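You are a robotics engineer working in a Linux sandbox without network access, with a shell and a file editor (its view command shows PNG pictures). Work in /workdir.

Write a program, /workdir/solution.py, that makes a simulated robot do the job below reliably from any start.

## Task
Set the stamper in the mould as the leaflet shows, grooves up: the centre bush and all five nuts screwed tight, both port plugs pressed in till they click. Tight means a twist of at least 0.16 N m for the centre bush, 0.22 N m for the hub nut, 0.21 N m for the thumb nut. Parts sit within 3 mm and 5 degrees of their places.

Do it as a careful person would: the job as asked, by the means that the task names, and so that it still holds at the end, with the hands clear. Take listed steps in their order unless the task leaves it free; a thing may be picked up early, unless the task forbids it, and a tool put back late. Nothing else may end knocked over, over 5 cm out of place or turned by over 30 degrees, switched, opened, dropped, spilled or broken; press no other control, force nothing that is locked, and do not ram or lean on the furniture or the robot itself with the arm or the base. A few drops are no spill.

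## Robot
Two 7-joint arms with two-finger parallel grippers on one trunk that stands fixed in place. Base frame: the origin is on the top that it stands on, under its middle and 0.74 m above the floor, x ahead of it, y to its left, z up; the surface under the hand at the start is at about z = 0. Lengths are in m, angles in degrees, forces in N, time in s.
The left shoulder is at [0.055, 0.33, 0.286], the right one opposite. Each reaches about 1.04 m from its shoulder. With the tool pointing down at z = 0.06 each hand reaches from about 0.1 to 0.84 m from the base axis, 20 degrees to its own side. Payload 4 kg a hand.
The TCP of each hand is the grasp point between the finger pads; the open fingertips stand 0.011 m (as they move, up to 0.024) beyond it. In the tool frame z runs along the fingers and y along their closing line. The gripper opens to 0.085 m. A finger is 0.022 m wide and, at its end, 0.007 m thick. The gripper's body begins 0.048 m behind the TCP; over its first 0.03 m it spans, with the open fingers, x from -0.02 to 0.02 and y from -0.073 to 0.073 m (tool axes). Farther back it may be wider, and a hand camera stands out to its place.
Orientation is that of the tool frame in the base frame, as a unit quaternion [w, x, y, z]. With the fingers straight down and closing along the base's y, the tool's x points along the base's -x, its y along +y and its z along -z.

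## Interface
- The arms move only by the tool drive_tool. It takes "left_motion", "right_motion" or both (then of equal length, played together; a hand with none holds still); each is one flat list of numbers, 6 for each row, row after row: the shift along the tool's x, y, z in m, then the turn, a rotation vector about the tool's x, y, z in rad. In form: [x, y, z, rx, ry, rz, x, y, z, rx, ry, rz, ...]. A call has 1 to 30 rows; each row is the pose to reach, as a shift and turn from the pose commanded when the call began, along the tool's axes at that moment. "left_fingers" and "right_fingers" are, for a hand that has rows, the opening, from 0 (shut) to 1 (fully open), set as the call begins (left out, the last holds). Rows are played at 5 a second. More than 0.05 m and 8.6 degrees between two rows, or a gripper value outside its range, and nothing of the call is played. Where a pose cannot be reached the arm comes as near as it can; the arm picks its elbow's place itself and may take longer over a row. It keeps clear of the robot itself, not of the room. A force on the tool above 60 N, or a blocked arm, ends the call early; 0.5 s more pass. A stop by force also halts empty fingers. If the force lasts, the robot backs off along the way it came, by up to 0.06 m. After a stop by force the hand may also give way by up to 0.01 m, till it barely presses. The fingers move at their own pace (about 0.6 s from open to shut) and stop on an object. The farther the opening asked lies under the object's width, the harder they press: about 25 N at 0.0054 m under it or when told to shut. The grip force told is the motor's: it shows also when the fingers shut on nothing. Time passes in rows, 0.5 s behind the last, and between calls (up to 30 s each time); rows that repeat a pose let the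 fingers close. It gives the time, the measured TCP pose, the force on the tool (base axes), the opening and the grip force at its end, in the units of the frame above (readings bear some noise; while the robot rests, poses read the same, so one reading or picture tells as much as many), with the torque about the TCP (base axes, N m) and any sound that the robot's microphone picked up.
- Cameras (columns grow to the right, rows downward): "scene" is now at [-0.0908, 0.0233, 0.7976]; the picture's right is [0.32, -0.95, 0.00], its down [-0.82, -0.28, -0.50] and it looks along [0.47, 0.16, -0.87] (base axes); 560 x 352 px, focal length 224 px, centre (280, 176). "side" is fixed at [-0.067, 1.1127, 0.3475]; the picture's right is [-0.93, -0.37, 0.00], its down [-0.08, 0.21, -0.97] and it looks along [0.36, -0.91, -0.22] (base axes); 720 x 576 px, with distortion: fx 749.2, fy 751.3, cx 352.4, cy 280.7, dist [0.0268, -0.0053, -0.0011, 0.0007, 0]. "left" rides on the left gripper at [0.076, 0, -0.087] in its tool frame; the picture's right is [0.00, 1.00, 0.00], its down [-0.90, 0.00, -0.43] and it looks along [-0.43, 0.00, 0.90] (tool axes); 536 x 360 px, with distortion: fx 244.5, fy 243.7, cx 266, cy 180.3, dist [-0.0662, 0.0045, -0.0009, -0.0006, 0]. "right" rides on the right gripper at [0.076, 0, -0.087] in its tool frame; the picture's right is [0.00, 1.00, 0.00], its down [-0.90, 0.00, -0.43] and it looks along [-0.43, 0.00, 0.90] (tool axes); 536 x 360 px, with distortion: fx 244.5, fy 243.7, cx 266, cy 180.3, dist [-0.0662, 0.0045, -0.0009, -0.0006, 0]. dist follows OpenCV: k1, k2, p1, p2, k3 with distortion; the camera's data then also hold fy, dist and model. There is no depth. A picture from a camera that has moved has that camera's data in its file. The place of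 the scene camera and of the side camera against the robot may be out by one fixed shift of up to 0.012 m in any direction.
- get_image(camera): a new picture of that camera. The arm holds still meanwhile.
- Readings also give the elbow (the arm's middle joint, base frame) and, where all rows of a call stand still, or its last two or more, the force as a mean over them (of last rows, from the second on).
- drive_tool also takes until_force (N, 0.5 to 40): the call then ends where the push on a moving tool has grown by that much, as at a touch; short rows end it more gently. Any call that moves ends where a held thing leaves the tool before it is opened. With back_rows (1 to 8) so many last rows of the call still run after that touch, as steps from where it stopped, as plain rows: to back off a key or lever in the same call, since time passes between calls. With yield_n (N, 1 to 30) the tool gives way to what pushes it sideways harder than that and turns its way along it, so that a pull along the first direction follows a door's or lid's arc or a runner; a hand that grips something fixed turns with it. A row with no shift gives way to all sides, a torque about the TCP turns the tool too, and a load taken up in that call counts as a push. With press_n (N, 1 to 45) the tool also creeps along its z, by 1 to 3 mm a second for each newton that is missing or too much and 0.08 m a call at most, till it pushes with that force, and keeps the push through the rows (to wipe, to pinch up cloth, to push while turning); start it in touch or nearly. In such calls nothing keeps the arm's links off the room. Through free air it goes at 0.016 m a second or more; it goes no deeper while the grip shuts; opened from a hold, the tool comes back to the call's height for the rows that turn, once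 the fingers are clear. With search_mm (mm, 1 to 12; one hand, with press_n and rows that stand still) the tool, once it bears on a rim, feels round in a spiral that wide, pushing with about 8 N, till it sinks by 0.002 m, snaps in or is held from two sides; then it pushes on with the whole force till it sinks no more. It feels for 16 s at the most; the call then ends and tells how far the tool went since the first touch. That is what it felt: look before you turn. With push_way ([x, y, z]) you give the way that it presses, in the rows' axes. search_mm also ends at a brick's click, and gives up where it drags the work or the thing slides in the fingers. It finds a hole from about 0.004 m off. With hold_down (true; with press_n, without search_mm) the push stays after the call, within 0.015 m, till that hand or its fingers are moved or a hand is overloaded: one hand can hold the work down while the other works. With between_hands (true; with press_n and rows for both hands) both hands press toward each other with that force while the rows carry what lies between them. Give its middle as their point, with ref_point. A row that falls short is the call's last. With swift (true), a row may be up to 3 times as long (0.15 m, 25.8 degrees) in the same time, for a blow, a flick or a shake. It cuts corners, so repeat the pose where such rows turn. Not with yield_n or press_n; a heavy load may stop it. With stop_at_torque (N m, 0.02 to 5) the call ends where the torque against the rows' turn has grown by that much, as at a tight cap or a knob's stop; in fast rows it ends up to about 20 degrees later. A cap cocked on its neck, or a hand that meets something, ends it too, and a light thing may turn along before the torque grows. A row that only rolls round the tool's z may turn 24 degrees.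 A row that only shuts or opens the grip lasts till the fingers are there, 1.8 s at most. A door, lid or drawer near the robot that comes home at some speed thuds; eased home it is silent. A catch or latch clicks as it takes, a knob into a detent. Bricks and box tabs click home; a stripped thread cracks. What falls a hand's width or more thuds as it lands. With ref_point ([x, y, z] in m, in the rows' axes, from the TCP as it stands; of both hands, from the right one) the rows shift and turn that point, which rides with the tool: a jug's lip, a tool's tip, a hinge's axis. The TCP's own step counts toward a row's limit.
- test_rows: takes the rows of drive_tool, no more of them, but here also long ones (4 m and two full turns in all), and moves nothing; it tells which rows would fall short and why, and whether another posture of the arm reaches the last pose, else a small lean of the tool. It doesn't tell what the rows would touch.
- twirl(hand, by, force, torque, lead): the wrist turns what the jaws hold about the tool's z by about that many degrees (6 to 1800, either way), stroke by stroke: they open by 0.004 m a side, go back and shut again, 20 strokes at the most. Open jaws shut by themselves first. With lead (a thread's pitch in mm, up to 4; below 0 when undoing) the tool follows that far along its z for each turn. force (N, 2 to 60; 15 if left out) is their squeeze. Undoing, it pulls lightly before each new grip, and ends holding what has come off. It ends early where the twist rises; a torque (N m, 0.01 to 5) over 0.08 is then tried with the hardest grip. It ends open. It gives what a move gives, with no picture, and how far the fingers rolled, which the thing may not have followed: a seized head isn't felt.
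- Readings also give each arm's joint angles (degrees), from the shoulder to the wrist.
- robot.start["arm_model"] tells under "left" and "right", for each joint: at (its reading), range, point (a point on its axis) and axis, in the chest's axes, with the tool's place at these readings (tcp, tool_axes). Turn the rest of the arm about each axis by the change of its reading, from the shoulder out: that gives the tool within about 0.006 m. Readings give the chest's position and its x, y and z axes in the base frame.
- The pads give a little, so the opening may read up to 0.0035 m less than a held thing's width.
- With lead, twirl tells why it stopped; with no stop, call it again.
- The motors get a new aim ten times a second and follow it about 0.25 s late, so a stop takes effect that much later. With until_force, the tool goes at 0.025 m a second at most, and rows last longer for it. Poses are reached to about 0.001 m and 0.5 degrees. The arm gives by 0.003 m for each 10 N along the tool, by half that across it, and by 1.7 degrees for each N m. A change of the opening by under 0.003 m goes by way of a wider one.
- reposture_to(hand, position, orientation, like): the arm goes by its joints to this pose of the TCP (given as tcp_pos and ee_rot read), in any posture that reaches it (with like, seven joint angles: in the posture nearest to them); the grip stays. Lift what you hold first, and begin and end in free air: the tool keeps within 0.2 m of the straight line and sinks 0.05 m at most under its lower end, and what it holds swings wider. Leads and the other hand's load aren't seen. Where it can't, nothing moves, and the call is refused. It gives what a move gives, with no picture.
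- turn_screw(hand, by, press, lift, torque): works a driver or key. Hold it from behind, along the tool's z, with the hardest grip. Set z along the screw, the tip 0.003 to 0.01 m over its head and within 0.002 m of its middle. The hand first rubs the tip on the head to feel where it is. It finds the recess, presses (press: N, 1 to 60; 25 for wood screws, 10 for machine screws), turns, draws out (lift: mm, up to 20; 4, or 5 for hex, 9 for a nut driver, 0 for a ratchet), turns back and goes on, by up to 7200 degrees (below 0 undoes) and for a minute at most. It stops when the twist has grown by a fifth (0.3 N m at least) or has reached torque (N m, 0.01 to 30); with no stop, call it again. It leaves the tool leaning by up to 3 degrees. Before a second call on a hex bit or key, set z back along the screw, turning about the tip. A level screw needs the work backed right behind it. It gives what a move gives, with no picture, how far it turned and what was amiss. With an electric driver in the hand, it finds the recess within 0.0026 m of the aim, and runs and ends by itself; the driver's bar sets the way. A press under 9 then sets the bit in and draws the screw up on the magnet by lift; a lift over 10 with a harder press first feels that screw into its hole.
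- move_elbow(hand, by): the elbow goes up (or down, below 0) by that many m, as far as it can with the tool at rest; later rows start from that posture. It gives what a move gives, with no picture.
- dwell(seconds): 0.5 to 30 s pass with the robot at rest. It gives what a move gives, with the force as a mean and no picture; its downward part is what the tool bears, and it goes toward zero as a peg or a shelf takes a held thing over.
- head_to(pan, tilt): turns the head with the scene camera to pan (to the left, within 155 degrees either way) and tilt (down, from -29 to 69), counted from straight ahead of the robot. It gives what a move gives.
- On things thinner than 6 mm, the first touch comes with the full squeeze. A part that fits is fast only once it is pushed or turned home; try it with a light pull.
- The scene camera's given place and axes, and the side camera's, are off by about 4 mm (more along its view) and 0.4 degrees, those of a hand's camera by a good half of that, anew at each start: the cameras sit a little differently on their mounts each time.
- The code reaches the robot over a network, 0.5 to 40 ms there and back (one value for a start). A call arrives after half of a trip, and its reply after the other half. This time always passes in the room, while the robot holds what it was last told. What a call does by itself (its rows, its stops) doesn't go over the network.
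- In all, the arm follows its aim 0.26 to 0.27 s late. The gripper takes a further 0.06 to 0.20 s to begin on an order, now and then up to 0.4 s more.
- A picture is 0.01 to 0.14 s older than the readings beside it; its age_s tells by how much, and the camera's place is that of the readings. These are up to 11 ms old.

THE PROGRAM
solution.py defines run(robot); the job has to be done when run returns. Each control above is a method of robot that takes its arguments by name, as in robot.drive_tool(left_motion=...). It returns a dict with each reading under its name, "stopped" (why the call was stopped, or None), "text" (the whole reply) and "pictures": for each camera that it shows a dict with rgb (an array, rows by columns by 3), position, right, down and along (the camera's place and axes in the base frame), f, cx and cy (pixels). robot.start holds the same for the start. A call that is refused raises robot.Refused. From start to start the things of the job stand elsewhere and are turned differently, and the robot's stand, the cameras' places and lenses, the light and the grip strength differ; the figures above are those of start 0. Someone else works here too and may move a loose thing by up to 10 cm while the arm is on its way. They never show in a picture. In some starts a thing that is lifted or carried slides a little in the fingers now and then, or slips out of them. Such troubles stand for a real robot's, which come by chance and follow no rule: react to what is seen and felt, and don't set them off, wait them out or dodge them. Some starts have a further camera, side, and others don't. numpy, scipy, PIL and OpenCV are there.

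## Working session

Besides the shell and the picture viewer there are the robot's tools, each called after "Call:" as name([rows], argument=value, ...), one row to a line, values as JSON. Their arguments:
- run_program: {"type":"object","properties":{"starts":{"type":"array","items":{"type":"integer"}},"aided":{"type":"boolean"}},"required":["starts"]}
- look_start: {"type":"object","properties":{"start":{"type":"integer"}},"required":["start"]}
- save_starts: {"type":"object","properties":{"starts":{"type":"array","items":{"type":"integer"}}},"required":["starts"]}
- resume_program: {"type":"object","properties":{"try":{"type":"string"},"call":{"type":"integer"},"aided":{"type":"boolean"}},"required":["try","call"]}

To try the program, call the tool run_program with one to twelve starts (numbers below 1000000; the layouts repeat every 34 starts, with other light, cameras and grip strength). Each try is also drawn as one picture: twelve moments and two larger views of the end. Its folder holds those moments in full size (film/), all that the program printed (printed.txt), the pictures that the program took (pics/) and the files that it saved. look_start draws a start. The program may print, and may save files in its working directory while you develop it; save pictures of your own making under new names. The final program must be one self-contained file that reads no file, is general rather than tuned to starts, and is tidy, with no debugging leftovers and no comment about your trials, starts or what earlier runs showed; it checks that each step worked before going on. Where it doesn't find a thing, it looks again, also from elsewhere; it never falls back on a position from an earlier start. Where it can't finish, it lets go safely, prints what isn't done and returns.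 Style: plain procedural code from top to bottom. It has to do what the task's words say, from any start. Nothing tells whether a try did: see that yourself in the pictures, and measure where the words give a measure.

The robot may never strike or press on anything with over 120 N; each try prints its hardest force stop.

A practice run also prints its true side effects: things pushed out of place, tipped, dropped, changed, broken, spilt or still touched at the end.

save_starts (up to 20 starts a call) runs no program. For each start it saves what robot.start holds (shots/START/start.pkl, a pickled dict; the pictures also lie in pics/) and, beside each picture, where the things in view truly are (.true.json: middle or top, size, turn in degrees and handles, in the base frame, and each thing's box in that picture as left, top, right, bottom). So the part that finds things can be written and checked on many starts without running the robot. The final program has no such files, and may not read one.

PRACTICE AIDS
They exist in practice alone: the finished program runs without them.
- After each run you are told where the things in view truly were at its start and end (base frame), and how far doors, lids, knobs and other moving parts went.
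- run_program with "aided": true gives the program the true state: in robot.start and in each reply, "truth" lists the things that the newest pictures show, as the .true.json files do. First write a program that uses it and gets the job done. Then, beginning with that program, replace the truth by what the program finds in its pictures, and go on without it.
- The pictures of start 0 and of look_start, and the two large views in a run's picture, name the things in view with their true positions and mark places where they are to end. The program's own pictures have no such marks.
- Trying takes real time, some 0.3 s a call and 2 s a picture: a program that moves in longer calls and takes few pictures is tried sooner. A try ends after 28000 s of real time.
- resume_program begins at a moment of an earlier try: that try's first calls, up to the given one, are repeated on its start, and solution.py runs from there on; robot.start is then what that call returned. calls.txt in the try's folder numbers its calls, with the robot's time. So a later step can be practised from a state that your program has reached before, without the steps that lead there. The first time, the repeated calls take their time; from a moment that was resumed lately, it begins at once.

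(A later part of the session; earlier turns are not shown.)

```bash
cd /workdir && cat src/3_vision.py
```

```text
# ---------------------------------------------------------------------------------------------
# Pictures
# ---------------------------------------------------------------------------------------------

def ramp(values, zero, one):
    return np.clip((values - zero) / (one - zero), 0, 1)


def colour_maps(smooth):
    """How much each pixel looks like each material. The green mat gives the colour balance."""
    level = np.log(smooth + 6)
    red, green, blue = np.moveaxis(level, 2, 0)
    on_mat = (green - red > 0.08) & (green > blue) & (smooth[..., 1] > 50)
    mat = np.median(level[on_mat], 0) if on_mat.mean() > 0.02 else np.log([94, 113, 96])
    red, green, blue = np.moveaxis(level - mat, 2, 0)
    warm, cool, light = red - green - 0.21, blue - green - 0.1, np.max([red, green, blue], 0)
    hue, chroma = angle_of(cool, warm), np.hypot(warm, cool)
    maps = {'mat': ramp(warm, -0.07, -0.13) * ramp(cool, 0.12, 0.04) * ramp(light, -1.3, -0.9),
            'red': ramp(chroma, 0.3, 0.5) * ramp(abs(hue), 30, 20),
            'blue': ramp(chroma, 0.3, 0.45) * ramp(abs(hue - 128), 42, 30),
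            'orange': ramp(chroma, 0.3, 0.45) * ramp(abs(hue + 40), 21, 14),
            'brass': ramp(chroma, 0.25, 0.4) * ramp(abs(hue + 72), 22, 14)}
    grey = (1 - maps['mat']) * ramp(chroma, 0.45, 0.3)
    maps.update(black=grey * ramp(light, 0.2, -0.4), pale=grey * ramp(light, 0.05, 0.35),
                steel=grey * ramp(light, -0.8, -0.4))
    return maps


def edge_map(smooth):
    """At each pixel a complex number: how clear an edge is there (0 to 1), at twice its normal's angle."""
    level = np.sqrt(smooth + 6)
    slopes = cv2.Scharr(level, -1, 1, 0, scale=1 / 32) + 1j * cv2.Scharr(level, -1, 0, 1, scale=1 / 32)
    strength = (abs(slopes) ** 2).sum(-1)
    floor = 3 * np.median(strength) + 0.5 * cv2.GaussianBlur(strength, (0, 0), 3) + 0.005
    return (slopes ** 2).sum(-1) / (strength + floor)


def make_view(picture, pose):
    """A picture with its camera's pose and the maps that things are matched against."""
    smooth = cv2.GaussianBlur(picture['rgb'].astype(np.float32), (0, 0), 0.7)
    view = dict(picture=picture, pose=pose, smooth=smooth, maps=colour_maps(smooth), edges=edge_map(smooth))
    view['free'] = np.pad(np.ones(np.subtract(smooth.shape[:2], 6), np.uint8), 3)
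    return view


def hand_view(hand, picture, gap):
    view = make_view(picture, camera_pose(picture) @ state[hand]['camera error'])
    view['tool'] = tool_pose(picture)
    for piece in hand_pieces(gap)[:8] + [block((-20, 20), (-30, 30), (-50, -70))]:
        corners = project(view, placed(view['tool'], piece[piece[:, 2] > -0.076]))
        cv2.fillConvexPoly(view['free'], cv2.convexHull(corners.round().astype(np.int32)), 0)
    view['free'] = cv2.erode(view['free'], np.ones((5, 5), np.uint8))
    return view


def snap(hand):
    picture = state['robot'].get_image(camera=hand)['pictures'][hand]
    return hand_view(hand, picture, reading(hand, 'finger_gap'))


def project(view, points):
    """Pixels of points in the base frame."""
    picture = view['picture']
    seen = (points - view['pose'][:3, 3]) @ view['pose'][:3, :3]
    depth = np.maximum(seen[..., 2], 0.5 * length(seen[..., :2]) + 1e-6)
    x, y = seen[..., 0] / depth, seen[..., 1] / depth
    k1, k2, p1, p2 = picture.get('dist', np.zeros(4))[:4]
    square = x * x + y * y
    gain = 1 + square * (k1 + square * k2)
    x, y = (x * gain + 2 * p1 * x * y + p2 * (square + 2 * x * x),
            y * gain + 2 * p2 * x * y + p1 * (square + 2 * y * y))
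    return np.stack([picture['f'] * x + picture['cx'], picture.get('fy', picture['f']) * y + picture['cy']], -1)


def sample(image, pixels):
    pixels = (pixels + 0.5).astype(int)
    return image[pixels[..., 1].clip(0, image.shape[0] - 1), pixels[..., 0].clip(0, image.shape[1] - 1)]


# ---------------------------------------------------------------------------------------------
# How the things look: their edges, and places on and beside them whose colour is known
# ---------------------------------------------------------------------------------------------

def covered(kind, eye, points, grow, behind_too=False):
    """Whether a round part, grown by so many mm, lies between the eye and each point."""
    hit = np.zeros(len(points), bool)
    way = points - eye + 1e-9
    profile = PARTS[kind]['profile']
    for (r0, z0), (r1, z1) in zip(profile, profile[1:]):
        if z1 - z0 > max(0, -2 * grow):
            ends = (np.array([[z0 - grow], [z1 + grow]]) * MM - eye[2]) / way[:, 2]
            near, far = ends.min(0).clip(0), ends.max(0).clip(None, np.inf if behind_too else 1)
            share = (-(way[:, :2] @ eye[:2]) / dot(way[:, :2], way[:, :2])).clip(near, far)
            hit |= (near < far) & (length(eye[:2] + share[:, None] * way[:, :2]) < (min(r0, r1) + grow) * MM)
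    return hit


def outline(kind, eye):
    """The edges of a thing that show from the eye, as points with tangents, in its own frame."""
    if kind == 'mould':
        edges = [rectangle(120, 160, PLATE_TOP, 12)]
        edges += [circle(x, y, PLATE_TOP, r, n) for x, y in PORTS.values() for r, n in ((16, 24), (4.7, 10))]
        edges += [circle(x, y, PLATE_TOP, 7.5) for x, y in PILLAR_HOLES]
        if not any(thing['kind'] == 'stamper' and thing.get('done') for thing in state['things']):
            edges += [circle(0, 0, PLATEN_TOP, 86, 48), circle(0, 0, PLATEN_TOP, 15.6)]
        return np.vstack(edges)
    if kind in TRAY_SLOTS:
        return rectangle(130, 52, TRAY_TOP, 6)
    if kind == 'ring':
        outer = circle(0, 0, 12, 106, 96)
        lugs = np.vstack([circle(x, y, 12, 13.5, 24) for x, y in STUDS])
        return np.vstack([outer[abs(abs(outer[:, 0]) - abs(outer[:, 1])) > 0.02], circle(0, 0, 12, 88, 72),
                          lugs[length(lugs[:, :2]) > 0.109]] + [circle(x, y, 12, 5.2, 12) for x, y in STUDS])
    profile, bore = PARTS[kind]['profile'], PARTS[kind]['bore']
    edges = [circle(0, 0, z, r, int(np.clip(2 * r, 8, 72))) for r, z in profile]
    if bore:
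        edges += [circle(0, 0, z, bore, 16) for z in (0, profile[-1][1])]
    for (r0, z0), (r1, z1) in zip(profile, profile[1:]):
        if z1 - z0 >= 5 and length(eye[:2]) > r0 * MM:
            spread = np.degrees(np.arccos(r0 * MM / length(eye[:2])))
            for a in angle_of(eye[1], eye[0]) + np.array([spread, -spread]):
                edges.append(line((r0 * cos(a), r0 * sin(a), z0), (r1 * cos(a), r1 * sin(a), z1),
                                  int((z1 - z0) / 4)))
    edges = np.vstack(edges)
    return edges[~covered(kind, eye, edges[:, :3], -0.05)]


def probes(kind, eye):
    """Groups of points in a thing's frame: (points, material, weight). The weights add up to 1 at best."""
    if kind == 'mould':
        return ([(circle(x, y, PLATE_TOP, 10, 8), colour, 0.25) for colour, (x, y) in PORTS.items()]
                + [(rectangle(110, 150, PLATE_TOP, 30), 'mat', -0.5), (rectangle(135, 175, 14, 30), 'mat', 0.5)])
    if kind in TRAY_SLOTS:
        part, *_ = TRAY_SLOTS[kind][0]
        row = np.vstack([circle(x, y, z + 14, 5, 4) for _, x, y, z in TRAY_SLOTS[kind][:4]])
        return [(rectangle(124, 46, TRAY_TOP, 18), 'pale', 0.5), (rectangle(138, 60, TRAY_TOP, 18), 'pale', -0.5),
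                (rectangle(138, 60, 14, 30), 'mat', 0.2), (row, PARTS[part]['colour'], 0.3)]
    if kind == 'ring':
        return [(circle(0, 0, 10, 97, 32), 'orange', 0.6),
                (np.vstack([circle(x * 1.04, y * 1.04, 10, 6, 4) for x, y in STUDS]), 'orange', 0.4)]
    if kind == 'stamper':
        return [(circle(0, 0, 1, 93, 32), 'mat', -1), (circle(0, 0, 1, 107, 32), 'mat', 0.6),
                (circle(0, 0, 1, 65, 16), 'steel', 0.4)]
    profile, colour = PARTS[kind]['profile'], PARTS[kind]['colour']
    inside = np.vstack([circle(0, 0, z, 0.75 * r0, 6) for (r0, z0), (_, z1) in zip(profile, profile[1:])
                        for z in np.arange(z0 + 2, z1 - 1, max(4, (z1 - z0) / 6))])
    middle = np.array([0, 0, height_of(kind) / 2])
    across = unit(np.cross(eye - middle, [1e-3, 0, 1]))
    upward = unit(np.cross(across, eye - middle))
    a, b = grid(*[np.arange(-0.06, 0.06, 0.004)] * 2)
    points = middle + a[:, None] * across + b[:, None] * upward
    beside = points[covered(kind, eye, points, 5, True) & ~covered(kind, eye, points, 1.5, True)]
    return [(inside, colour, 1), (beside, colour, -1)]


# ---------------------------------------------------------------------------------------------
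# Matching things to pictures
# ---------------------------------------------------------------------------------------------

def model_of(thing):
    """A thing as it is matched: its kind, and the relief of all else, which may hide some of it."""
    return thing['kind'], relief([0], without=thing, keep_out=False)[0]


def eye_in(view, pose):
    return placed(inverse(pose), view['pose'][:3, 3])[0]


def unhidden(view, heights, pose, points):
    """Those of a thing's points that the relief does not hide from the view."""
    starts = placed(pose, points[:, :3])
    rays = starts[:, None] + unit(view['pose'][:3, 3] - starts)[:, None] * np.arange(0.003, 0.12, 0.004)[:, None]
    return points[(rays[..., 2] + 0.001 > height_at(heights, rays)).all(1)]


def edges_shown(view, model, pose):
    return unhidden(view, model[1], pose, outline(model[0], eye_in(view, pose)))


def edge_pixels(view, pose, edges):
    """Where the edges lie in the base frame and in the picture, and their normals in the picture."""
    points = placed(pose, edges[:, :3])
    pixels = project(view, points)
    tangents = unit(project(view, points + 1e-4 * rotated(pose, edges[:, 3:])) - pixels)
    return points, pixels, tangents[..., ::-1] * [1, -1]


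def colour_score(views, model, poses, typical):
    """For each of a stack of poses near the typical one, how well the colours fit the thing there."""
    score = 0
    for same in zip(*[probes(model[0], eye_in(view, typical)) for view in views]):
        total = count = 0
        for view, (points, colour, weight) in zip(views, same):
            shown = unhidden(view, model[1], typical, points) if weight == 1 else points
            pixels = project(view, placed(poses, shown[:, :3]))
            free = sample(view['free'], pixels)
            total += weight * (sample(view['maps'][colour], pixels) * free).sum(-1) / max(len(shown), 6)
            count += free.sum(-1) / max(len(shown), 6)
        score += total / np.maximum(count, 0.6)
    return score


def edge_score(views, model, poses, typical):
    """For each of a stack of poses near the typical one, how well the edges fit the thing there."""
    total = count = 0
    for view in views:
        _, pixels, normals = edge_pixels(view, poses, edges_shown(view, model, typical))
        free = sample(view['free'], pixels)
        total += ((sample(view['edges'], pixels) * (normals @ [1, -1j]) ** 2).real * free).sum(-1)
        count += free.sum(-1)
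    return total / (count + 6)


def likeness(views, model, poses, typical):
    if model[0] in ('pin', 'pillar'):  # polished steel takes the colour of what it mirrors
        return edge_score(views, model, poses, typical)
    return 0.7 * edge_score(views, model, poses, typical) + 0.3 * colour_score(views, model, poses, typical)


def measure_edges(view, model, pose, reach):
    """Seeks each edge of the thing across itself, so many pixels either way.

    Gives the points found, how their pixels move with them, how far off they are, and how many
    points were in view.
    """
    points, pixels, normals = edge_pixels(view, pose, edges_shown(view, model, pose))
    if not len(points):
        return points, points, np.zeros(0), 0
    steps = np.arange(-reach - 0.5, reach + 0.51, 0.25)
    spots = (pixels[:, None] + normals[:, None] * steps[:, None]).astype(np.float32)
    colours = cv2.remap(view['smooth'], spots[..., 0], spots[..., 1], cv2.INTER_CUBIC)
    slope, steps = length(colours[:, 4:] - colours[:, :-4]), steps[2:-2]
    before, here, after = slope[:, :-2], slope[:, 1:-1], slope[:, 2:]
    peaks = here * ((here >= before) & (here > after)) * sample(view['free'], spots[:, 3:-3])
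    best = np.arange(len(points)), np.argmax(peaks * np.exp(-(steps[1:-1] / reach) ** 2), 1)
    bend = np.minimum(before[best] - 2 * here[best] + after[best], -1e-6)
    offsets = steps[1:-1][best[1]] + 0.125 * (before[best] - after[best]) / bend
    in_view = sample(view['free'], pixels) > 0
    found = in_view & (peaks[best] > 4)
    moves = np.stack([dot(project(view, points + step) - pixels, normals) for step in 1e-5 * np.eye(3)], 1) / 1e-5
    return points[found], moves[found], offsets[found], in_view.sum()


def sensitivity(frame, points, moves):
    """How the edges move in the picture as the points shift along and turn about a frame's axes."""
    return np.c_[moves @ frame[:3, :3], np.cross(points - frame[:3, 3], moves) @ frame[:3, :3]]


def robust_step(matrix, offsets, spread, so_far, scale):
    """The step that best explains the offsets, heedless of strays, given how far it is likely to go."""
    matrix, weights = matrix * spread, 1 / (1 + (offsets / (3 * scale)) ** 2)
    for _ in range(6):
        step = np.linalg.solve((matrix.T * weights) @ matrix + np.eye(len(spread)),
                               (matrix.T * weights) @ offsets - so_far / (spread + 1e-12))
        weights = 1 / (1 + ((offsets - matrix @ step) / scale) ** 2) ** 2
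    return step * spread


def match(views, model, pose, spread, frame=None):
    """Lays a thing on what the pictures show near a pose: by trial first, then edge on edge.

    spread tells how far it may be out, along (mm) and about (degrees) the axes of the frame.
    Gives the pose and how good the match is, from 0 to 1.
    """
    if frame is None:
        frame = shift(*placed(pose, [0, 0, height_of(model[0]) / 2 if model[0] in PARTS else 0])[0])
    spread, start = np.r_[np.multiply(spread[:3], MM), np.radians(spread[3:])], inverse(frame) @ pose
    best = np.zeros((1, 6))
    for width, steps in zip((1, 0.5, 0.25, 0.12), np.random.default_rng(0).standard_normal((4, 400, 6))):
        steps = np.vstack([best, np.resize(best, steps.shape) + width * steps])
        poses = frame @ nudge(steps * spread) @ start
        scores = likeness(views, model, poses, poses[0]) - 0.006 * dot(steps, steps * (spread > 0))
        best = steps[np.argsort(-scores)[:10]]
    total = best[0] * spread
    for reach in (3, 2, 1.5, 1.5):
        pose = frame @ nudge(total) @ start
        points, moves, offsets, in_view = zip(*[measure_edges(view, model, pose, reach) for view in views])
        matrix, offsets = sensitivity(frame, np.vstack(points), np.vstack(moves)), np.concatenate(offsets)
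        step = robust_step(matrix, offsets, spread, total, reach / 2)
        total += step
    pose = frame @ nudge(total) @ start
    fit = (abs(offsets - matrix @ step) < 0.7).sum() / (sum(in_view) + 6)
    return pose, 0.3 * fit + likeness(views, model, pose, pose)


def calibrate(views, model, mould):
    """Finds how a hand's camera sits on its mount, and the mould, from views of it from all round."""
    spread = np.array([20, 20, 0, 0, 0, 50, 5, 5, 5, 8, 8, 8]) * MM
    cameras, start, total = [view['pose'] for view in views], mould, np.zeros(12)
    for reach in (10, 8, 6, 4, 3, 2, 1.5, 1.5):
        found = [measure_edges(view, model, mould, reach) for view in views]
        matrix = np.vstack([np.c_[sensitivity(mould, points, moves), -sensitivity(view['pose'], points, moves)]
                            for view, (points, moves, _, _) in zip(views, found)])
        offsets = np.concatenate([offsets for _, _, offsets, _ in found])
        step = robust_step(matrix, offsets, spread, total, reach / 2)
        total += step
        mould = start @ nudge(total[:6])
        for view, camera in zip(views, cameras):
            view['pose'] = camera @ nudge(total[6:])
    fit = (abs(offsets - matrix @ step) < 0.7).sum() / max(sum(count for *_, count in found), 200)
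    return nudge(total[6:]), mould, fit


def showing(views, points):
    """The views that have some of the points in their picture: the most of them and from the nearest first."""
    worth = [(sample(view['free'], project(view, points)) / length(points - view['pose'][:3, 3])).sum()
             for view in views]
    return [views[i] for i in np.argsort(worth)[::-1] if worth[i] > 0]


def tiles_of(spots, size):
    """The spots in groups of neighbours."""
    _, tiles = np.unique(np.round(spots / [size, size, 0.005]), axis=0, return_inverse=True)
    return [spots[tiles.ravel() == tile] for tile in np.unique(tiles)]


def best_first(found):
    return sorted(found, key=lambda entry: -entry[1])


def coloured(views, points, colour):
    """Whether that colour shows at or next to each point in a fair share of the views."""
    hue, count = np.zeros((2, len(points)))
    for view in views:
        pixels = project(view, points)
        free = sample(view['free'], pixels)
        hue += free * sample(cv2.dilate(view['maps'][colour], np.ones((9, 9))), pixels)
        count += free
    return (hue > 0.35 * count) & (count >= min(2, len(views)))


def sweep_large(views, thing, spots, yaws, spread):
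    """The likeliest poses of a large flat thing at the spots, each with its match, best first."""
    model, found = model_of(thing), []
    for tile in tiles_of(spots, 0.12):
        near = showing(views, tile.mean(0) + circle(0, 0, 0, 110)[:, :3])[:3]
        if near:
            poses = np.concatenate(shift(*tile.T) @ turn('z', yaws)[:, None])
            scores = colour_score(near, model, poses, poses[len(tile) // 2])
            found += [(poses[i], scores[i]) for i in np.argsort(-scores)[:2]]
    return best_first(match(showing(views, placed(pose, circle(0, 0, 0, 90)[:, :3]))[:5] or views, model, pose, spread)
                      for pose, _ in best_first(found)[:6])


def resting_poses(kind):
    """The ways that a small part can rest with its middle over the origin: upright, upside down, lying."""
    height = height_of(kind)
    lying = shift(z=radius_of(kind)) @ turn('z', np.arange(0, 360, 10 if height > 0.06 else 20)) @ turn('y', 90)
    return np.concatenate([[np.eye(4), shift(z=height) @ turn('y', 180)], lying @ shift(z=-height / 2)])


def match_resting(views, model, pose):
    """Matches a part that may lie anyhow near the pose, but not sunk into the bench."""
    pose, score = match(views, model, pose, (3, 3, 4, 6, 6, 6))
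    if model[0] in ('hub nut', 'pin', 'sleeve') and tilt_of(pose) > 90:  # both their ends are alike
        pose = pose @ shift(z=height_of(model[0])) @ turn('y', 180)
    return pose, score - ramp(placed(pose, np.vstack(pieces(model[0])))[:, 2].min(), -0.003, -0.02)


def sweep_small(views, part, spots):
    """The likeliest poses of a small part on whatever lies at the spots, each with its match, best first."""
    model = kind, heights = model_of(part)
    spots = np.c_[spots[:, :2], height_at(heights, spots)]
    likely = coloured(views, spots + [0, 0, min(radius_of(kind), height_of(kind) / 2)], PARTS[kind]['colour'])
    for other in state['things']:
        if other['kind'] == kind and other is not part and other['pose'] is not None:
            likely &= length(spots[:, :2] - middle_of(other)[:2]) > 1.7 * radius_of(kind)
    found = []
    for tile in tiles_of(spots[likely], 0.04):
        near = showing(views, tile)[:4] or views
        stacks = shift(*tile.T) @ resting_poses(kind)[:, None]
        scores = np.array([likeness(near, model, poses, poses[len(poses) // 2]) for poses in stacks])
        found += [(stacks[i, scores[i].argmax()], scores[i].max(), near) for i in np.argsort(-scores.max(1))[:3]]
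    return best_first(match_resting(near, model, pose) for pose, _, near in best_first(found)[:10])
```

```bash
cd /workdir && cat src/4_finding.py
```

```text
# ---------------------------------------------------------------------------------------------
# Looking for things
# ---------------------------------------------------------------------------------------------

def look_at(point, distance, slant, hands=HANDS, unlike=()):
    """A view of the point from about that distance and slant, from another side than those in `unlike`."""
    azimuth, lean, stretch = grid(np.arange(0, 360, 15), np.arange(-25, 26, 10), (1, 1.25))
    sight = np.array([-sin(min(23, slant)), 0, cos(min(23, slant))])
    back = CAMERA_MOUNT[:3, 3] + distance * stretch[:, None] * sight
    poses = shift(*point) @ attitude(azimuth, lean) @ shift(*-back.T)
    sights = rotated(poses, sight)
    cost = abs(np.degrees(np.arccos(-sights[:, 2].clip(-1, 1))) - slant) / 8 + 8 * (stretch - 1)
    for view in unlike:
        cost += 8 * ramp(sights @ unit(point - view['pose'][:3, 3]), cos(1.7 * slant), 1)
    sight_lines = point - sights[:, None] * np.arange(0.03, distance, 0.01)[:, None]
    cost += 4 * (sight_lines[..., 2] < height_at(relief([0], keep_out=False)[0], sight_lines)).any(1)
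    hand, _ = go_to_best(hands, above(poses, -0.01), cost, [FULL_GAP], relief([0.02]), 0.01)
    return [snap(hand)] if hand else []


def spots_near(centre, radius, step, z=0.0):
    """A grid of points on the mat round a centre."""
    spots = np.column_stack(grid(*[np.arange(-radius, radius + step / 2, step)] * 2, z)) + centre * [1, 1, 0]
    x, y, _ = placed(inverse(state['mould']['pose']), spots).T
    return spots[(length(spots[:, :2] - centre[:2]) <= radius) & (abs(y) < 0.62) & (x > -0.4) & (x < 0.26)]


def scan(spots, distance, views):
    """Adds views till each of the spots, taken in their order, has shown in two."""
    heights, = relief([0], keep_out=False)
    spots = np.c_[spots[:, :2], height_at(heights, spots) + 0.015, np.arange(len(spots))]
    count, counted = 2 * (spots[:, 2] > 0.11), 0
    while True:
        for view in views[counted:]:
            shown = unhidden(view, heights, np.eye(4), spots)
            count[shown[:, 3].astype(int)] += sample(cv2.erode(view['free'], np.ones((25, 25))), project(view, shown[:, :3]))
        counted, wanted = len(views), spots[count < 2, :3]
        if not len(wanted):
            return
        point = wanted[length(wanted - wanted[0]) < 0.6 * distance].mean(0)
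        got = look_at(point, distance, 14, unlike=showing(views, point[None]))
        views += got
        count[length(spots[:, :3] - wanted[0]) < (0.03 if got else 0.1)] += 1


def sight_mould():
    """The mould's rough pose from the head's camera, or None."""
    spots = np.column_stack(grid(np.arange(0.2, 0.6, 0.012), np.arange(-0.55, 0.55, 0.012), 0))
    for pan in (None, 0, 25, -25):
        if pan is not None:
            state['readings'] = state['robot'].head_to(pan=pan, tilt=60)
        picture = state['robot'].get_image(camera='scene')['pictures']['scene']
        view = make_view(picture, camera_pose(picture))
        for pose, score in sweep_large([view], state['mould'], spots, np.arange(-24, 25, 6), (8, 8, 0, 0, 0, 3)):
            if score > 0.55:
                return pose
    return None


def calibrate_hand(hand):
    """Views the mould from several sides, which fixes its pose and that of the hand's camera."""
    mould, views = state['mould'], []
    for x, y in ((0, 0.055), (0, -0.055), (-0.03, 0), (0.04, 0), (0, 0.03 * SIDE[hand])):
        views += look_at(placed(mould['pose'], [x, y, 0.04])[0], 0.23, 27, [hand], views)
        if len(views) >= 3:
            model = model_of(mould)
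            x, y, yaw = grid(*[np.arange(-0.036, 0.037, 0.003)] * 2, np.arange(-4, 5, 2))
            poses = shift(x, y) @ mould['pose'] @ turn('z', yaw)
            rough = poses[np.argmax(colour_score(views, model, poses, mould['pose']))]
            righted = [dict(view) for view in views]
            error, pose, fit = calibrate(righted, model, rough)
            if fit > 0.7:
                state[hand]['camera error'] = error
                return pose, righted
    return None, []


def find_mould():
    """Finds the mould, and sets both hands' cameras right by it. Gives the views taken."""
    mould = state['mould']
    mould['pose'] = sight_mould()
    if mould['pose'] is None:
        raise RuntimeError('the mould is not to be seen')
    (left, left_views), (right, right_views) = [calibrate_hand(hand) for hand in HANDS]
    if left is None or right is None:
        raise RuntimeError('the hands\' cameras do not make out the mould')
    mould['pose'] = between(left, right, 0.5)
    return left_views + right_views


def add_thing(kind, pose=None, **more):
    state['things'].append(dict(kind=kind, pose=pose, **more))
    return state['things'][-1]


def stock_score(views, parts, tray):
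    """How well the colours bear out that these parts stand in their slots of a tray at that pose."""
    near = showing(views, placed(tray, circle(0, 0, TRAY_TOP, 90)[:, :3]))[:5] or views
    return np.mean([colour_score(near, model_of(part), tray @ part['slot'], tray @ part['slot']) for part in parts])


def find_trays(views):
    """Finds the trays, or finds them anew. What stands in a tray's slots is where the tray is."""
    for tray in [thing for thing in state['things'] if thing['kind'] in TRAY_SLOTS]:
        parts = [part for part in state['things'] if part.get('tray') is tray]
        row = [part for part in parts if PARTS[part['kind']]['colour'] != 'steel']
        centre, radius = (state['mould']['pose'], 0.7) if tray['pose'] is None else (tray['pose'], 0.12)
        spots = spots_near(centre[:3, 3], radius, 0.01)
        spots = spots[coloured(views, spots + [0, 0, TRAY_TOP * MM], 'pale')]
        found = [(pose @ turn('z', yaw), score) for yaw in (0, 180)
                 for pose, score in sweep_large(views, tray, spots, np.arange(0, 360, 6), (5, 5, 0, 0, 0, 3))]
        found = [(pose, score * (stock_score(views, row, pose) if row else 1)) for pose, score in found if score > 0.7]
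        for pose, score in best_first(found)[:1]:
            if score > 0.25 and all(showing(views, corner[None]) for corner in placed(pose, pieces(tray['kind'])[0])):
                tray['pose'] = pose
                for part in parts:
                    part['pose'] = pose @ part['slot']


def least_match(kind):
    """How good a match must be to be believed. Polished steel mirrors what is round it."""
    return {'pin': 0.3, 'pillar': 0.45}.get(kind, 0.6)


def sweep_part(views, part, centre, radius):
    if not is_large(part['kind']):
        return sweep_small(views, part, spots_near(centre, radius, 0.003))
    spots = spots_near(centre, radius, 0.012, np.arange(0.005, 0.09, 0.02))
    yaws = np.arange(0, 90 if part['kind'] == 'ring' else 1, 8)
    return sweep_large(views, part, spots, yaws, (8, 8, 8, 6, 6, 4))


def survey(views):
    """Looks the whole mat over, and notes where everything is."""
    centre = state['mould']['pose'][:3, 3]
    spots = placed(state['mould']['pose'], block(np.arange(-260, 161, 60), np.arange(-560, 561, 70), 0))
    scan(spots[np.argsort(spots[:, 1])], 0.32, views)
    for kind, slots in TRAY_SLOTS.items():
        tray = add_thing(kind)
        for part, x, y, z in slots:
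            add_thing(part, tray=tray, slot=shift(x * MM, y * MM, z * MM), sure=True)
    find_trays(views)
    trays = [thing['pose'] for thing in state['things'] if thing['kind'] in TRAY_SLOTS and thing['pose'] is not None]
    for kind in ('ring', 'stamper', 'bush', 'hub nut', 'red plug', 'blue plug'):
        part = add_thing(kind, sure=False)
        areas = [(tray[:3, 3], 0.14) for tray in trays] if 'thread' in PARTS[kind] else [(centre, 0.7)]
        for pose, score in best_first(sum([sweep_part(views, part, *area) for area in areas], []))[:1]:
            if score > least_match(kind):
                part.update(pose=pose, sure=score > 0.8 and tilt_of(pose) < 3 and 'plug' not in kind)
                if kind in ('ring', 'stamper'):
                    add_thing(f'{kind} stand', shift(*pose[:2, 3]) @ turn('z', (yaw_of(pose) + 45) % 90 - 45))


def examine(part, guess):
    """Looks from close by and from three sides at what may be the part. Notes its pose if it is."""
    kind, views = part['kind'], []
    point = middle_of(dict(kind=kind, pose=guess))
    for _ in range(3):
        views += look_at(point, 0.16 + radius_of(kind), 27, unlike=views)
    if len(views) < 2:
        return False
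    found = [match_resting(views, model_of(part), guess)] + sweep_part(views, part, point, 0.04)
    pose, score = best_first(found)[0]
    twins = [middle_of(other) for other in state['things']
             if other['kind'] == kind and other is not part and other['pose'] is not None]
    if score < least_match(kind) or any(length(twin - middle_of(dict(kind=kind, pose=pose))) < 0.015 for twin in twins):
        return False
    part.update(pose=pose, sure=True)
    return True


def seek(part):
    """Makes sure where a part is: where it was thought to be, else near there, else anywhere on the mat."""
    if part['pose'] is not None:
        part['last seen'] = part['pose'][:3, 3]
        if examine(part, part['pose']):
            return True
    centre, views, tried = part.get('last seen', state['mould']['pose'][:3, 3]), [], []
    for radius in (0.13, 0.28, 1.3):
        part['pose'] = None
        spots = spots_near(centre, radius, 0.05)
        scan(spots[np.argsort(length(spots - centre))], 0.24 if radius < 0.2 else 0.3, views)
        find_trays(views)
        guesses = [pose for pose, score in sweep_part(views, part, centre, radius) if score > 0.7 * least_match(part['kind'])]
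        guesses, part['pose'] = guesses[:6] + ([] if part['pose'] is None else [part['pose']]), None
        for guess in guesses:
            point = middle_of(dict(part, pose=guess))
            if all(length(point - other) > 0.03 for other in tried):
                tried.append(point)
                if examine(part, guess):
                    return True
    return False
```

```bash
cd /workdir && cat src/5_handling.py
```

```text
# ---------------------------------------------------------------------------------------------
# Choosing how to take a part
# ---------------------------------------------------------------------------------------------

def is_lying(kind, pose):
    return 20 < tilt_of(pose) < 160 and not is_large(kind)


def like_poses(kind, pose, every_spin=False):
    """The same pose of a part, spun about its axis in the ways that leave it looking the same."""
    if kind == 'ring':
        return pose @ turn('z', np.arange(0, 360, 90))
    bearing = angle_of(pose[1, 2], pose[0, 2])
    spins = np.arange(0, 360, 10) - bearing
    if is_lying(kind, pose):
        spins = np.arange(0, 360, 10 if every_spin else 180)
    return shift(*pose[:3, 3]) @ turn('z', bearing) @ turn('y', tilt_of(pose)) @ turn('z', spins)


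def side_grip(kind, lean, lying):
    """The tool's pose in the part's frame, a pad on either flank and the fingers at this angle to its axis.

    Where the part lies on the bench before or after, the pads reach no deeper than its flank.
    """
    low, high = np.multiply(PARTS[kind]['zone'], MM)
    frame = np.eye(4)
    if abs(lean) > 90:
        frame, lean = shift(z=height_of(kind)) @ turn('y', 180), wrap(lean + 180)
        low, high = max(0.003, height_of(kind) - high), height_of(kind) - low
    along, across = cos(lean) + 1e-6, abs(sin(lean)) + 1e-6
    depth = 0.012
    if lying:
        depth = min(depth, (PARTS[kind]['width'] * MM / 2 - 0.0015 - PAD_HALF_WIDTH * along) / across)
    below = min(depth / along, PAD_HALF_WIDTH / across)
    above = min((PAD_LENGTH - depth) / along, PAD_HALF_WIDTH / across)
    z = max((low + high + below - above) / 2, low + depth * along + PAD_HALF_WIDTH * across)
    return frame @ shift(z=z) @ attitude(0, lean) @ shift(z=depth - fingertip(PARTS[kind]['width'] * MM))


def pad_contact(kind, grip, span):
    """What length of the part's axis lies well between the pads."""
    heights = np.arange(*PARTS[kind]['zone'], 0.25) * MM
    x, _, z = placed(inverse(grip), np.outer(heights, [0, 0, 1])).T
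    return 0.00025 * ((abs(x) < PAD_HALF_WIDTH - 0.0005) & (z < fingertip(span) - 0.0005)).sum()


def grips_for(part, goal, cramped):
    """The grips to choose from: (cost, the tool's pose in the part's frame, the span between the pads).

    For a cramped place there are also grips off the pads' middle, and by the two ends.
    """
    kind, span = part['kind'], PARTS[part['kind']]['width'] * MM
    if kind == 'ring':
        # Across the band and a lug the pads have the leverage to hold the ring level.
        lug = turn('z', 45) @ shift(x=PARTS[kind]['bore'] * MM + span / 2)
        grips = [(abs(lean) / 4, lug @ turn('z', side) @ side_grip(kind, lean, False), span)
                 for side in (90, -90) for lean in (0, 10, -10, 20, -20)]
    elif is_lying(kind, part['pose']) or is_lying(kind, goal):
        grips = [(0, side_grip(kind, side * lean, True), span)
                 for side in (1, -1) for lean in range(20, 161, 10 if cramped else 5)]
    else:
        grips = [(abs(lean) / 8, side_grip(kind, lean + 180 * (tilt_of(part['pose']) > 90), False), span)
                 for lean in range(-48, 49, 8) if abs(lean) < 30 or kind != 'stamper']
    if cramped and is_lying(kind, part['pose']) and height_of(kind) < FULL_GAP - 0.006:
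        across = shift(z=height_of(kind) / 2) @ turn('y', 90) @ turn('z', [90, -90])
        reach = shift(z=min(span / 2 - 0.0015, 0.012) - fingertip(height_of(kind)))
        grips += [(1, grip, height_of(kind)) for grip in across @ reach]
    if cramped:
        grips = [(cost + abs(x) / 4 + z / 3, grip @ shift(x * MM, 0, -z * MM), span)
                 for cost, grip, span in grips for x in (0, 5, -5) for z in (0, 2.5, 5)]
    contacts = [pad_contact(kind, grip, span) for _, grip, span in grips]
    return [(cost + 0.015 / contact, grip, span)
            for (cost, grip, span), contact in zip(grips, contacts) if contact > min(0.004, span / 3)]


def obstacles(part, exact=False):
    """Reliefs for a hand that works at the part: the one to stay out of, and two that it had better."""
    maps = relief([0 if exact else 0.002, 0.006, 0.012], without=part)
    return [maps[0] - 0.003 * exact] + maps[1:]


def plans(part, goals, cramped=False):
    """Ways to bring the part to one of the goals, best first: (cost, hand, pick, place, grip, finger gaps)."""
    starts, maps = like_poses(part['kind'], part['pose'], cramped), obstacles(part)
    takes, options = [], []
    for cost, grip, span in grips_for(part, goals[0], cramped):
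        gaps, picks = (span, span + (0.006 if cramped else 0.011)), starts @ grip
        for hand in HANDS:
            costs = cost + strain(hand, picks, gaps, maps) + effort(hand, picks) + 1.5 * state[hand]['parked']
            takes.append((costs, hand, picks, grip, gaps))
    for costs, hand, picks, grip, gaps in sorted(takes, key=lambda take: take[0].min()):
        if costs.min() > 40 or len(options) > 1500:
            break
        places = goals @ grip
        place_costs = strain(hand, places, gaps, maps)
        for cost, pick in zip(costs[costs < 40], picks[costs < 40]):
            totals = cost + place_costs + effort(hand, places, pick)
            options += [(totals[i], hand, pick, places[i], grip, gaps) for i in np.argsort(totals)[:12:3] if totals[i] < 50]
    if options:
        costs, hands, picks, places = [np.array(column) for column in list(zip(*options))[:4]]
        for _ in range(min(20, len(options))):
            best = np.argmin(costs)
            yield options[best]
            alike = 1.2 * (angle_between(picks, picks[best]) < 20) + 0.6 * (angle_between(places, places[best]) < 20)
            costs += (hands == hands[best]) * (0.2 + alike)
            costs[best] = np.inf


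def reach_for(part, goals, cramped):
    """Brings a hand over the part, ready to take it to a goal. Gives the hand, or None."""
    top = placed(part['pose'], np.vstack(pieces(part['kind'])))[:, 2].max()
    for _, hand, pick, place, grip, gaps in plans(part, goals, cramped):
        part.update({'pose': pick @ inverse(grip), 'in hand': inverse(grip), 'gaps': gaps})
        carries = routes(hand, above(pick, 0.03), above(place, 0.05), gaps[0], part)
        if carries and travel(hand, above(pick, top + 0.05 - pick[2, 3]), gaps[1], ([pick], carries[0], [place])):
            return hand
    return None


def free_spots(part, near):
    """Spots of the mat with room for the part and in easy reach of both hands, the handiest first."""
    room = radius_of(part['kind']) + height_of(part['kind']) / 2 + 0.03
    spots = spots_near(state['mould']['pose'][:3, 3], 0.7, 0.02)
    spots = spots[(height_at(relief([room], without=part)[0], spots) == 0) & (spots[:, 0] > room + 0.11)]
    spans = np.array([length(spots[:, :2] - state[hand]['shoulder'][:2]) for hand in HANDS])
    cost, chosen = abs(spans - 0.45).max(0) + 0.3 * length(spots - near), []
    for _ in range(min(6, len(spots))):
        chosen.append(spots[np.argmin(cost)])
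        cost += length(spots - chosen[-1]) < 0.12
    return chosen


def handy_rests(part, rests, goals):
    """Those of the resting poses from which the part is most easily brought to the goals, in all their spins."""
    costs = np.array([next(plans(dict(part, pose=rest), goals), [np.inf])[0] for rest in rests])
    return np.array([pose for rest in rests[costs < costs.min() + 2] for pose in like_poses(part['kind'], rest)])


def stopovers(part, goals):
    """Sets of resting poses for the part on free spots: one move short of the goals, then two moves short."""
    kind, tilt = part['kind'], tilt_of(part['pose'])
    upright, inverted, *lying = resting_poses(kind)
    better = [upright] if tilt < 135 and PARTS[kind]['profile'][0][0] > 8 else lying[::2]
    as_now = lying[::2] if is_lying(kind, part['pose']) else [inverted] if tilt > 90 else better
    last_stops = []
    for spot in free_spots(part, part['pose'][:3, 3]):
        rests = handy_rests(part, shift(*spot) @ better, goals)
        if len(rests):
            last_stops.append((spot, rests))
            yield rests
    for spot, onward in last_stops:
        rests = handy_rests(part, shift(*spot) @ as_now, onward)
        if len(rests):
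            yield rests


# ---------------------------------------------------------------------------------------------
# Taking, carrying and putting
# ---------------------------------------------------------------------------------------------

def measure_grip(hand, slide, tip):
    """Sees how the part lies in the fingers now: it may have slid (mm) between the pads and tipped about their line."""
    part, view = state[hand]['load'], snap(hand)
    spread = (slide, 0.5, slide, 4, tip, 1) if part['kind'] == 'ring' else (1.2, 0, slide, 0, tip, 0)
    pose, score = match([view], model_of(part), view['tool'] @ part['in hand'], spread, view['tool'] @ shift(z=0.012))
    if score > 0.7 * least_match(part['kind']):
        part['in hand'] = inverse(view['tool']) @ pose


def held_pose(hand):
    tool = state[hand]['pose'].copy()
    tool[:3, 3] = position_of(hand)
    return tool @ state[hand]['load']['in hand']


def let_go(hand):
    """Opens the fingers and rises clear. A part that had slipped from them is somewhere below."""
    part = state[hand]['load']
    pose, was_held = held_pose(hand), holds(hand)
    part.update({'pose': pose if was_held else None, 'last seen': pose[:3, 3], 'sure': False})
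    state[hand]['load'] = None
    set_fingers(hand, part['gaps'][1])
    rise(hand, max(0.02, placed(pose, np.vstack(pieces(part['kind'])))[:, 2].max() + 0.05 - position_of(hand)[2]))


def pick_up(hand, part):
    """From right over it: sees that the part is still there, grips it and lifts it. Gives whether it is held."""
    kind, view = part['kind'], snap(hand)
    if kind == 'pin' and part.get('tray'):
        tray, score = match([view], model_of(part['tray']), part['tray']['pose'], (2, 2, 0, 0, 0, 1))
        pose = shift(*(tray @ part['slot'] - part['pose'])[:3, 3]) @ part['pose']
    else:
        swivel = 2 * (kind == 'ring' or is_lying(kind, part['pose']))
        pose, score = match([view], model_of(part), part['pose'], (3, 3, 0, 0, 0, swivel))
    part['sure'] = False
    if score < least_match(kind) or length(pose[:3, 3] - part['pose'][:3, 3]) > 0.008:
        return False
    pick = pose @ inverse(part['in hand'])
    if lower(hand, pick, until_force=8) and position_of(hand)[2] > pick[2, 3] + 0.003:
        rise(hand, 0.05)
        return False
    x, _, z = placed(inverse(pick), position_of(hand))[0]
    part['in hand'] = shift(-x, 0, -z) @ part['in hand']
    state[hand]['load'] = part
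    set_fingers(hand, 0)
    if holds(hand):
        rise(hand, 0.03, until_force=20)
        part.update(pose=None, tray=None)
    if not holds(hand):
        let_go(hand)
        part['pose'] = pose
        return False
    if kind != 'pin':
        measure_grip(hand, 0.7, 2)
    return True


def carry_over(hand, goals, height, look):
    """Holds the part squarely that high over one of the goals. Gives the tool's pose for the goal, or None."""
    part = state[hand]['load']
    for _ in range(4):
        _, place = go_to_best([hand], goals @ inverse(part['in hand']), 0, part['gaps'], obstacles(part, exact=True),
                              height + 0.1 * radius_of(part['kind']))
        if place is None or not look:
            return place
        goal = place @ part['in hand']
        measure_grip(hand, 2, 6)
        righted = goal @ inverse(part['in hand'])
        if angle_between(righted, place) < 4:
            return righted
    return None


def measure_over_mat(hand):
    """Sees how the part lies in the fingers with the plain mat behind it."""
    part = state[hand]['load']
    for spot in free_spots(part, position_of(hand)):
        spun = turn('z', np.arange(0, 360, 20)) @ shift(*-held_pose(hand)[:3, 3]) @ held_pose(hand)
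        if not holds(hand) or carry_over(hand, shift(*spot[:2], 0.03) @ spun, 0.01, True) is not None:
            return


def put(hand, goals, depth):
    """Sets the held part down at one of the goals, that far below a rim, and lets go. Gives whether it went in."""
    part = state[hand]['load']
    for attempt in range(5):
        # The pin mirrors the mould and hardly shows against it.
        look = attempt % 2 == 0 and part['kind'] != 'pin'
        if attempt and not look:
            measure_over_mat(hand)
        place = carry_over(hand, goals, depth + 0.012, look)
        if place is None:
            break
        if lower(hand, above(place, depth + 0.005)):
            continue
        stop = lower(hand, above(place, -0.003), 0.003, until_force=6)
        if stop and holds(hand) and depth and held_pose(hand)[2, 3] - goals[0, 2, 3] > min(0.004, 0.4 * depth):
            stop = drive(hand, [state[hand]['pose']] * 2, press_n=10, search_mm=3 + attempt,
                         push_way=(-state[hand]['pose'][2, :3]).tolist())
        short = held_pose(hand)[2, 3] - goals[0, 2, 3]
        if not holds(hand):
            break
        if short < max(0.6 * depth, 0.003 * ('sank' in str(stop)), 0.008 * (not depth)):
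            let_go(hand)
            return True
        rise(hand, 0.012 + depth - short, until_force=20)
    return False


def set_aside(hand, goals):
    """Lays a part that will not go in on a free spot, to be gripped afresh; failing that, on what is below."""
    part = state[hand]['load']
    upright = [like_poses(part['kind'], shift(*spot)) for spot in free_spots(part, position_of(hand))]
    for rests in itertools.chain(stopovers(dict(part, pose=held_pose(hand)), goals), upright):
        if not holds(hand) or put(hand, rests, 0):
            break
    if holds(hand):
        rise(hand, -position_of(hand)[2], until_force=5)


def move(part, goals, depth):
    """One go at bringing a part to a goal, or else nearer to it. Gives the hand that has let it go there, or None."""
    for cramped in (False, True):
        for targets in itertools.chain([goals], stopovers(part, goals)):
            hand = reach_for(part, targets, cramped)
            if hand is None:
                continue
            arrived = pick_up(hand, part) and put(hand, targets, depth if targets is goals else 0)
            if holds(hand):
                set_aside(hand, goals)
            if state[hand]['load']:
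                let_go(hand)
            return hand if arrived and targets is goals else None
    raise RuntimeError(f'no hand can get at the {part["kind"]}')


# ---------------------------------------------------------------------------------------------
# Screwing and pressing
# ---------------------------------------------------------------------------------------------

def come_over(part, tips, gap, over):
    """Brings a hand upright over a part. Gives it, and its pose with the fingertips at the point `tips`."""
    poses = shift(*tips) @ attitude(np.arange(0, 360, 15)) @ shift(z=-fingertip(gap))
    twists = np.array([to_polar(hand, poses)[:, 3] for hand in HANDS])
    gaps = (gap, gap + 0.011) if gap else (0,)
    hand, pose = go_to_best(HANDS, poses, abs(twists) / 40, gaps, relief([0.002], without=part), over)
    if hand is None:
        raise RuntimeError(f'no hand can get over the {part["kind"]}')
    return hand, pose


def screw_tight(part, home):
    """Turns a part down its thread till it takes a twist well over the one asked. Gives whether it does."""
    spec = PARTS[part['kind']]
    lead, twist = spec['thread']
    tips = placed(home, [0, 0, (spec['zone'][0] + (6 if part['kind'] == 'bush' else 3.5)) * MM])[0]
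    hand, pose = come_over(part, tips, spec['width'] * MM, 0.035)
    stop = lower(hand, pose, until_force=8)
    for _ in range(7):
        if stop:
            break
        reply = state['robot'].twirl(hand=hand, by=900, force=15, torque=round(1.6 * twist, 3), lead=lead)
        state['readings'], stop = reply, reply['stopped']
        take_over_pose(hand, 0.001)
        set_fingers(hand, (spec['width'] + 11) * MM)
        glide(hand, shift(*pose[:3, 3]) @ attitude(yaw_of(state[hand]['pose'])), 0.002)
    rise(hand, 0.04)
    unwind(hand)
    return 'rose to the torque' in str(stop)


def press_home(part, home, force):
    """Presses on a part's top with the shut fingertips. Gives whether it is then as low as it should be."""
    top = placed(home, [0, 0, height_of(part['kind'])])[0]
    hand, pose = come_over(part, top, 0, 0.03)
    set_fingers(hand, 0)
    lower(hand, above(pose, 0.016))
    touched = lower(hand, above(pose, -0.006), 0.002, until_force=4)
    if touched:
        drive(hand, [state[hand]['pose']] * 8, press_n=force)
    height = position_of(hand)[2] - pose[2, 3]
    rise(hand, 0.04)
    return bool(touched) and abs(height) < 0.002
```

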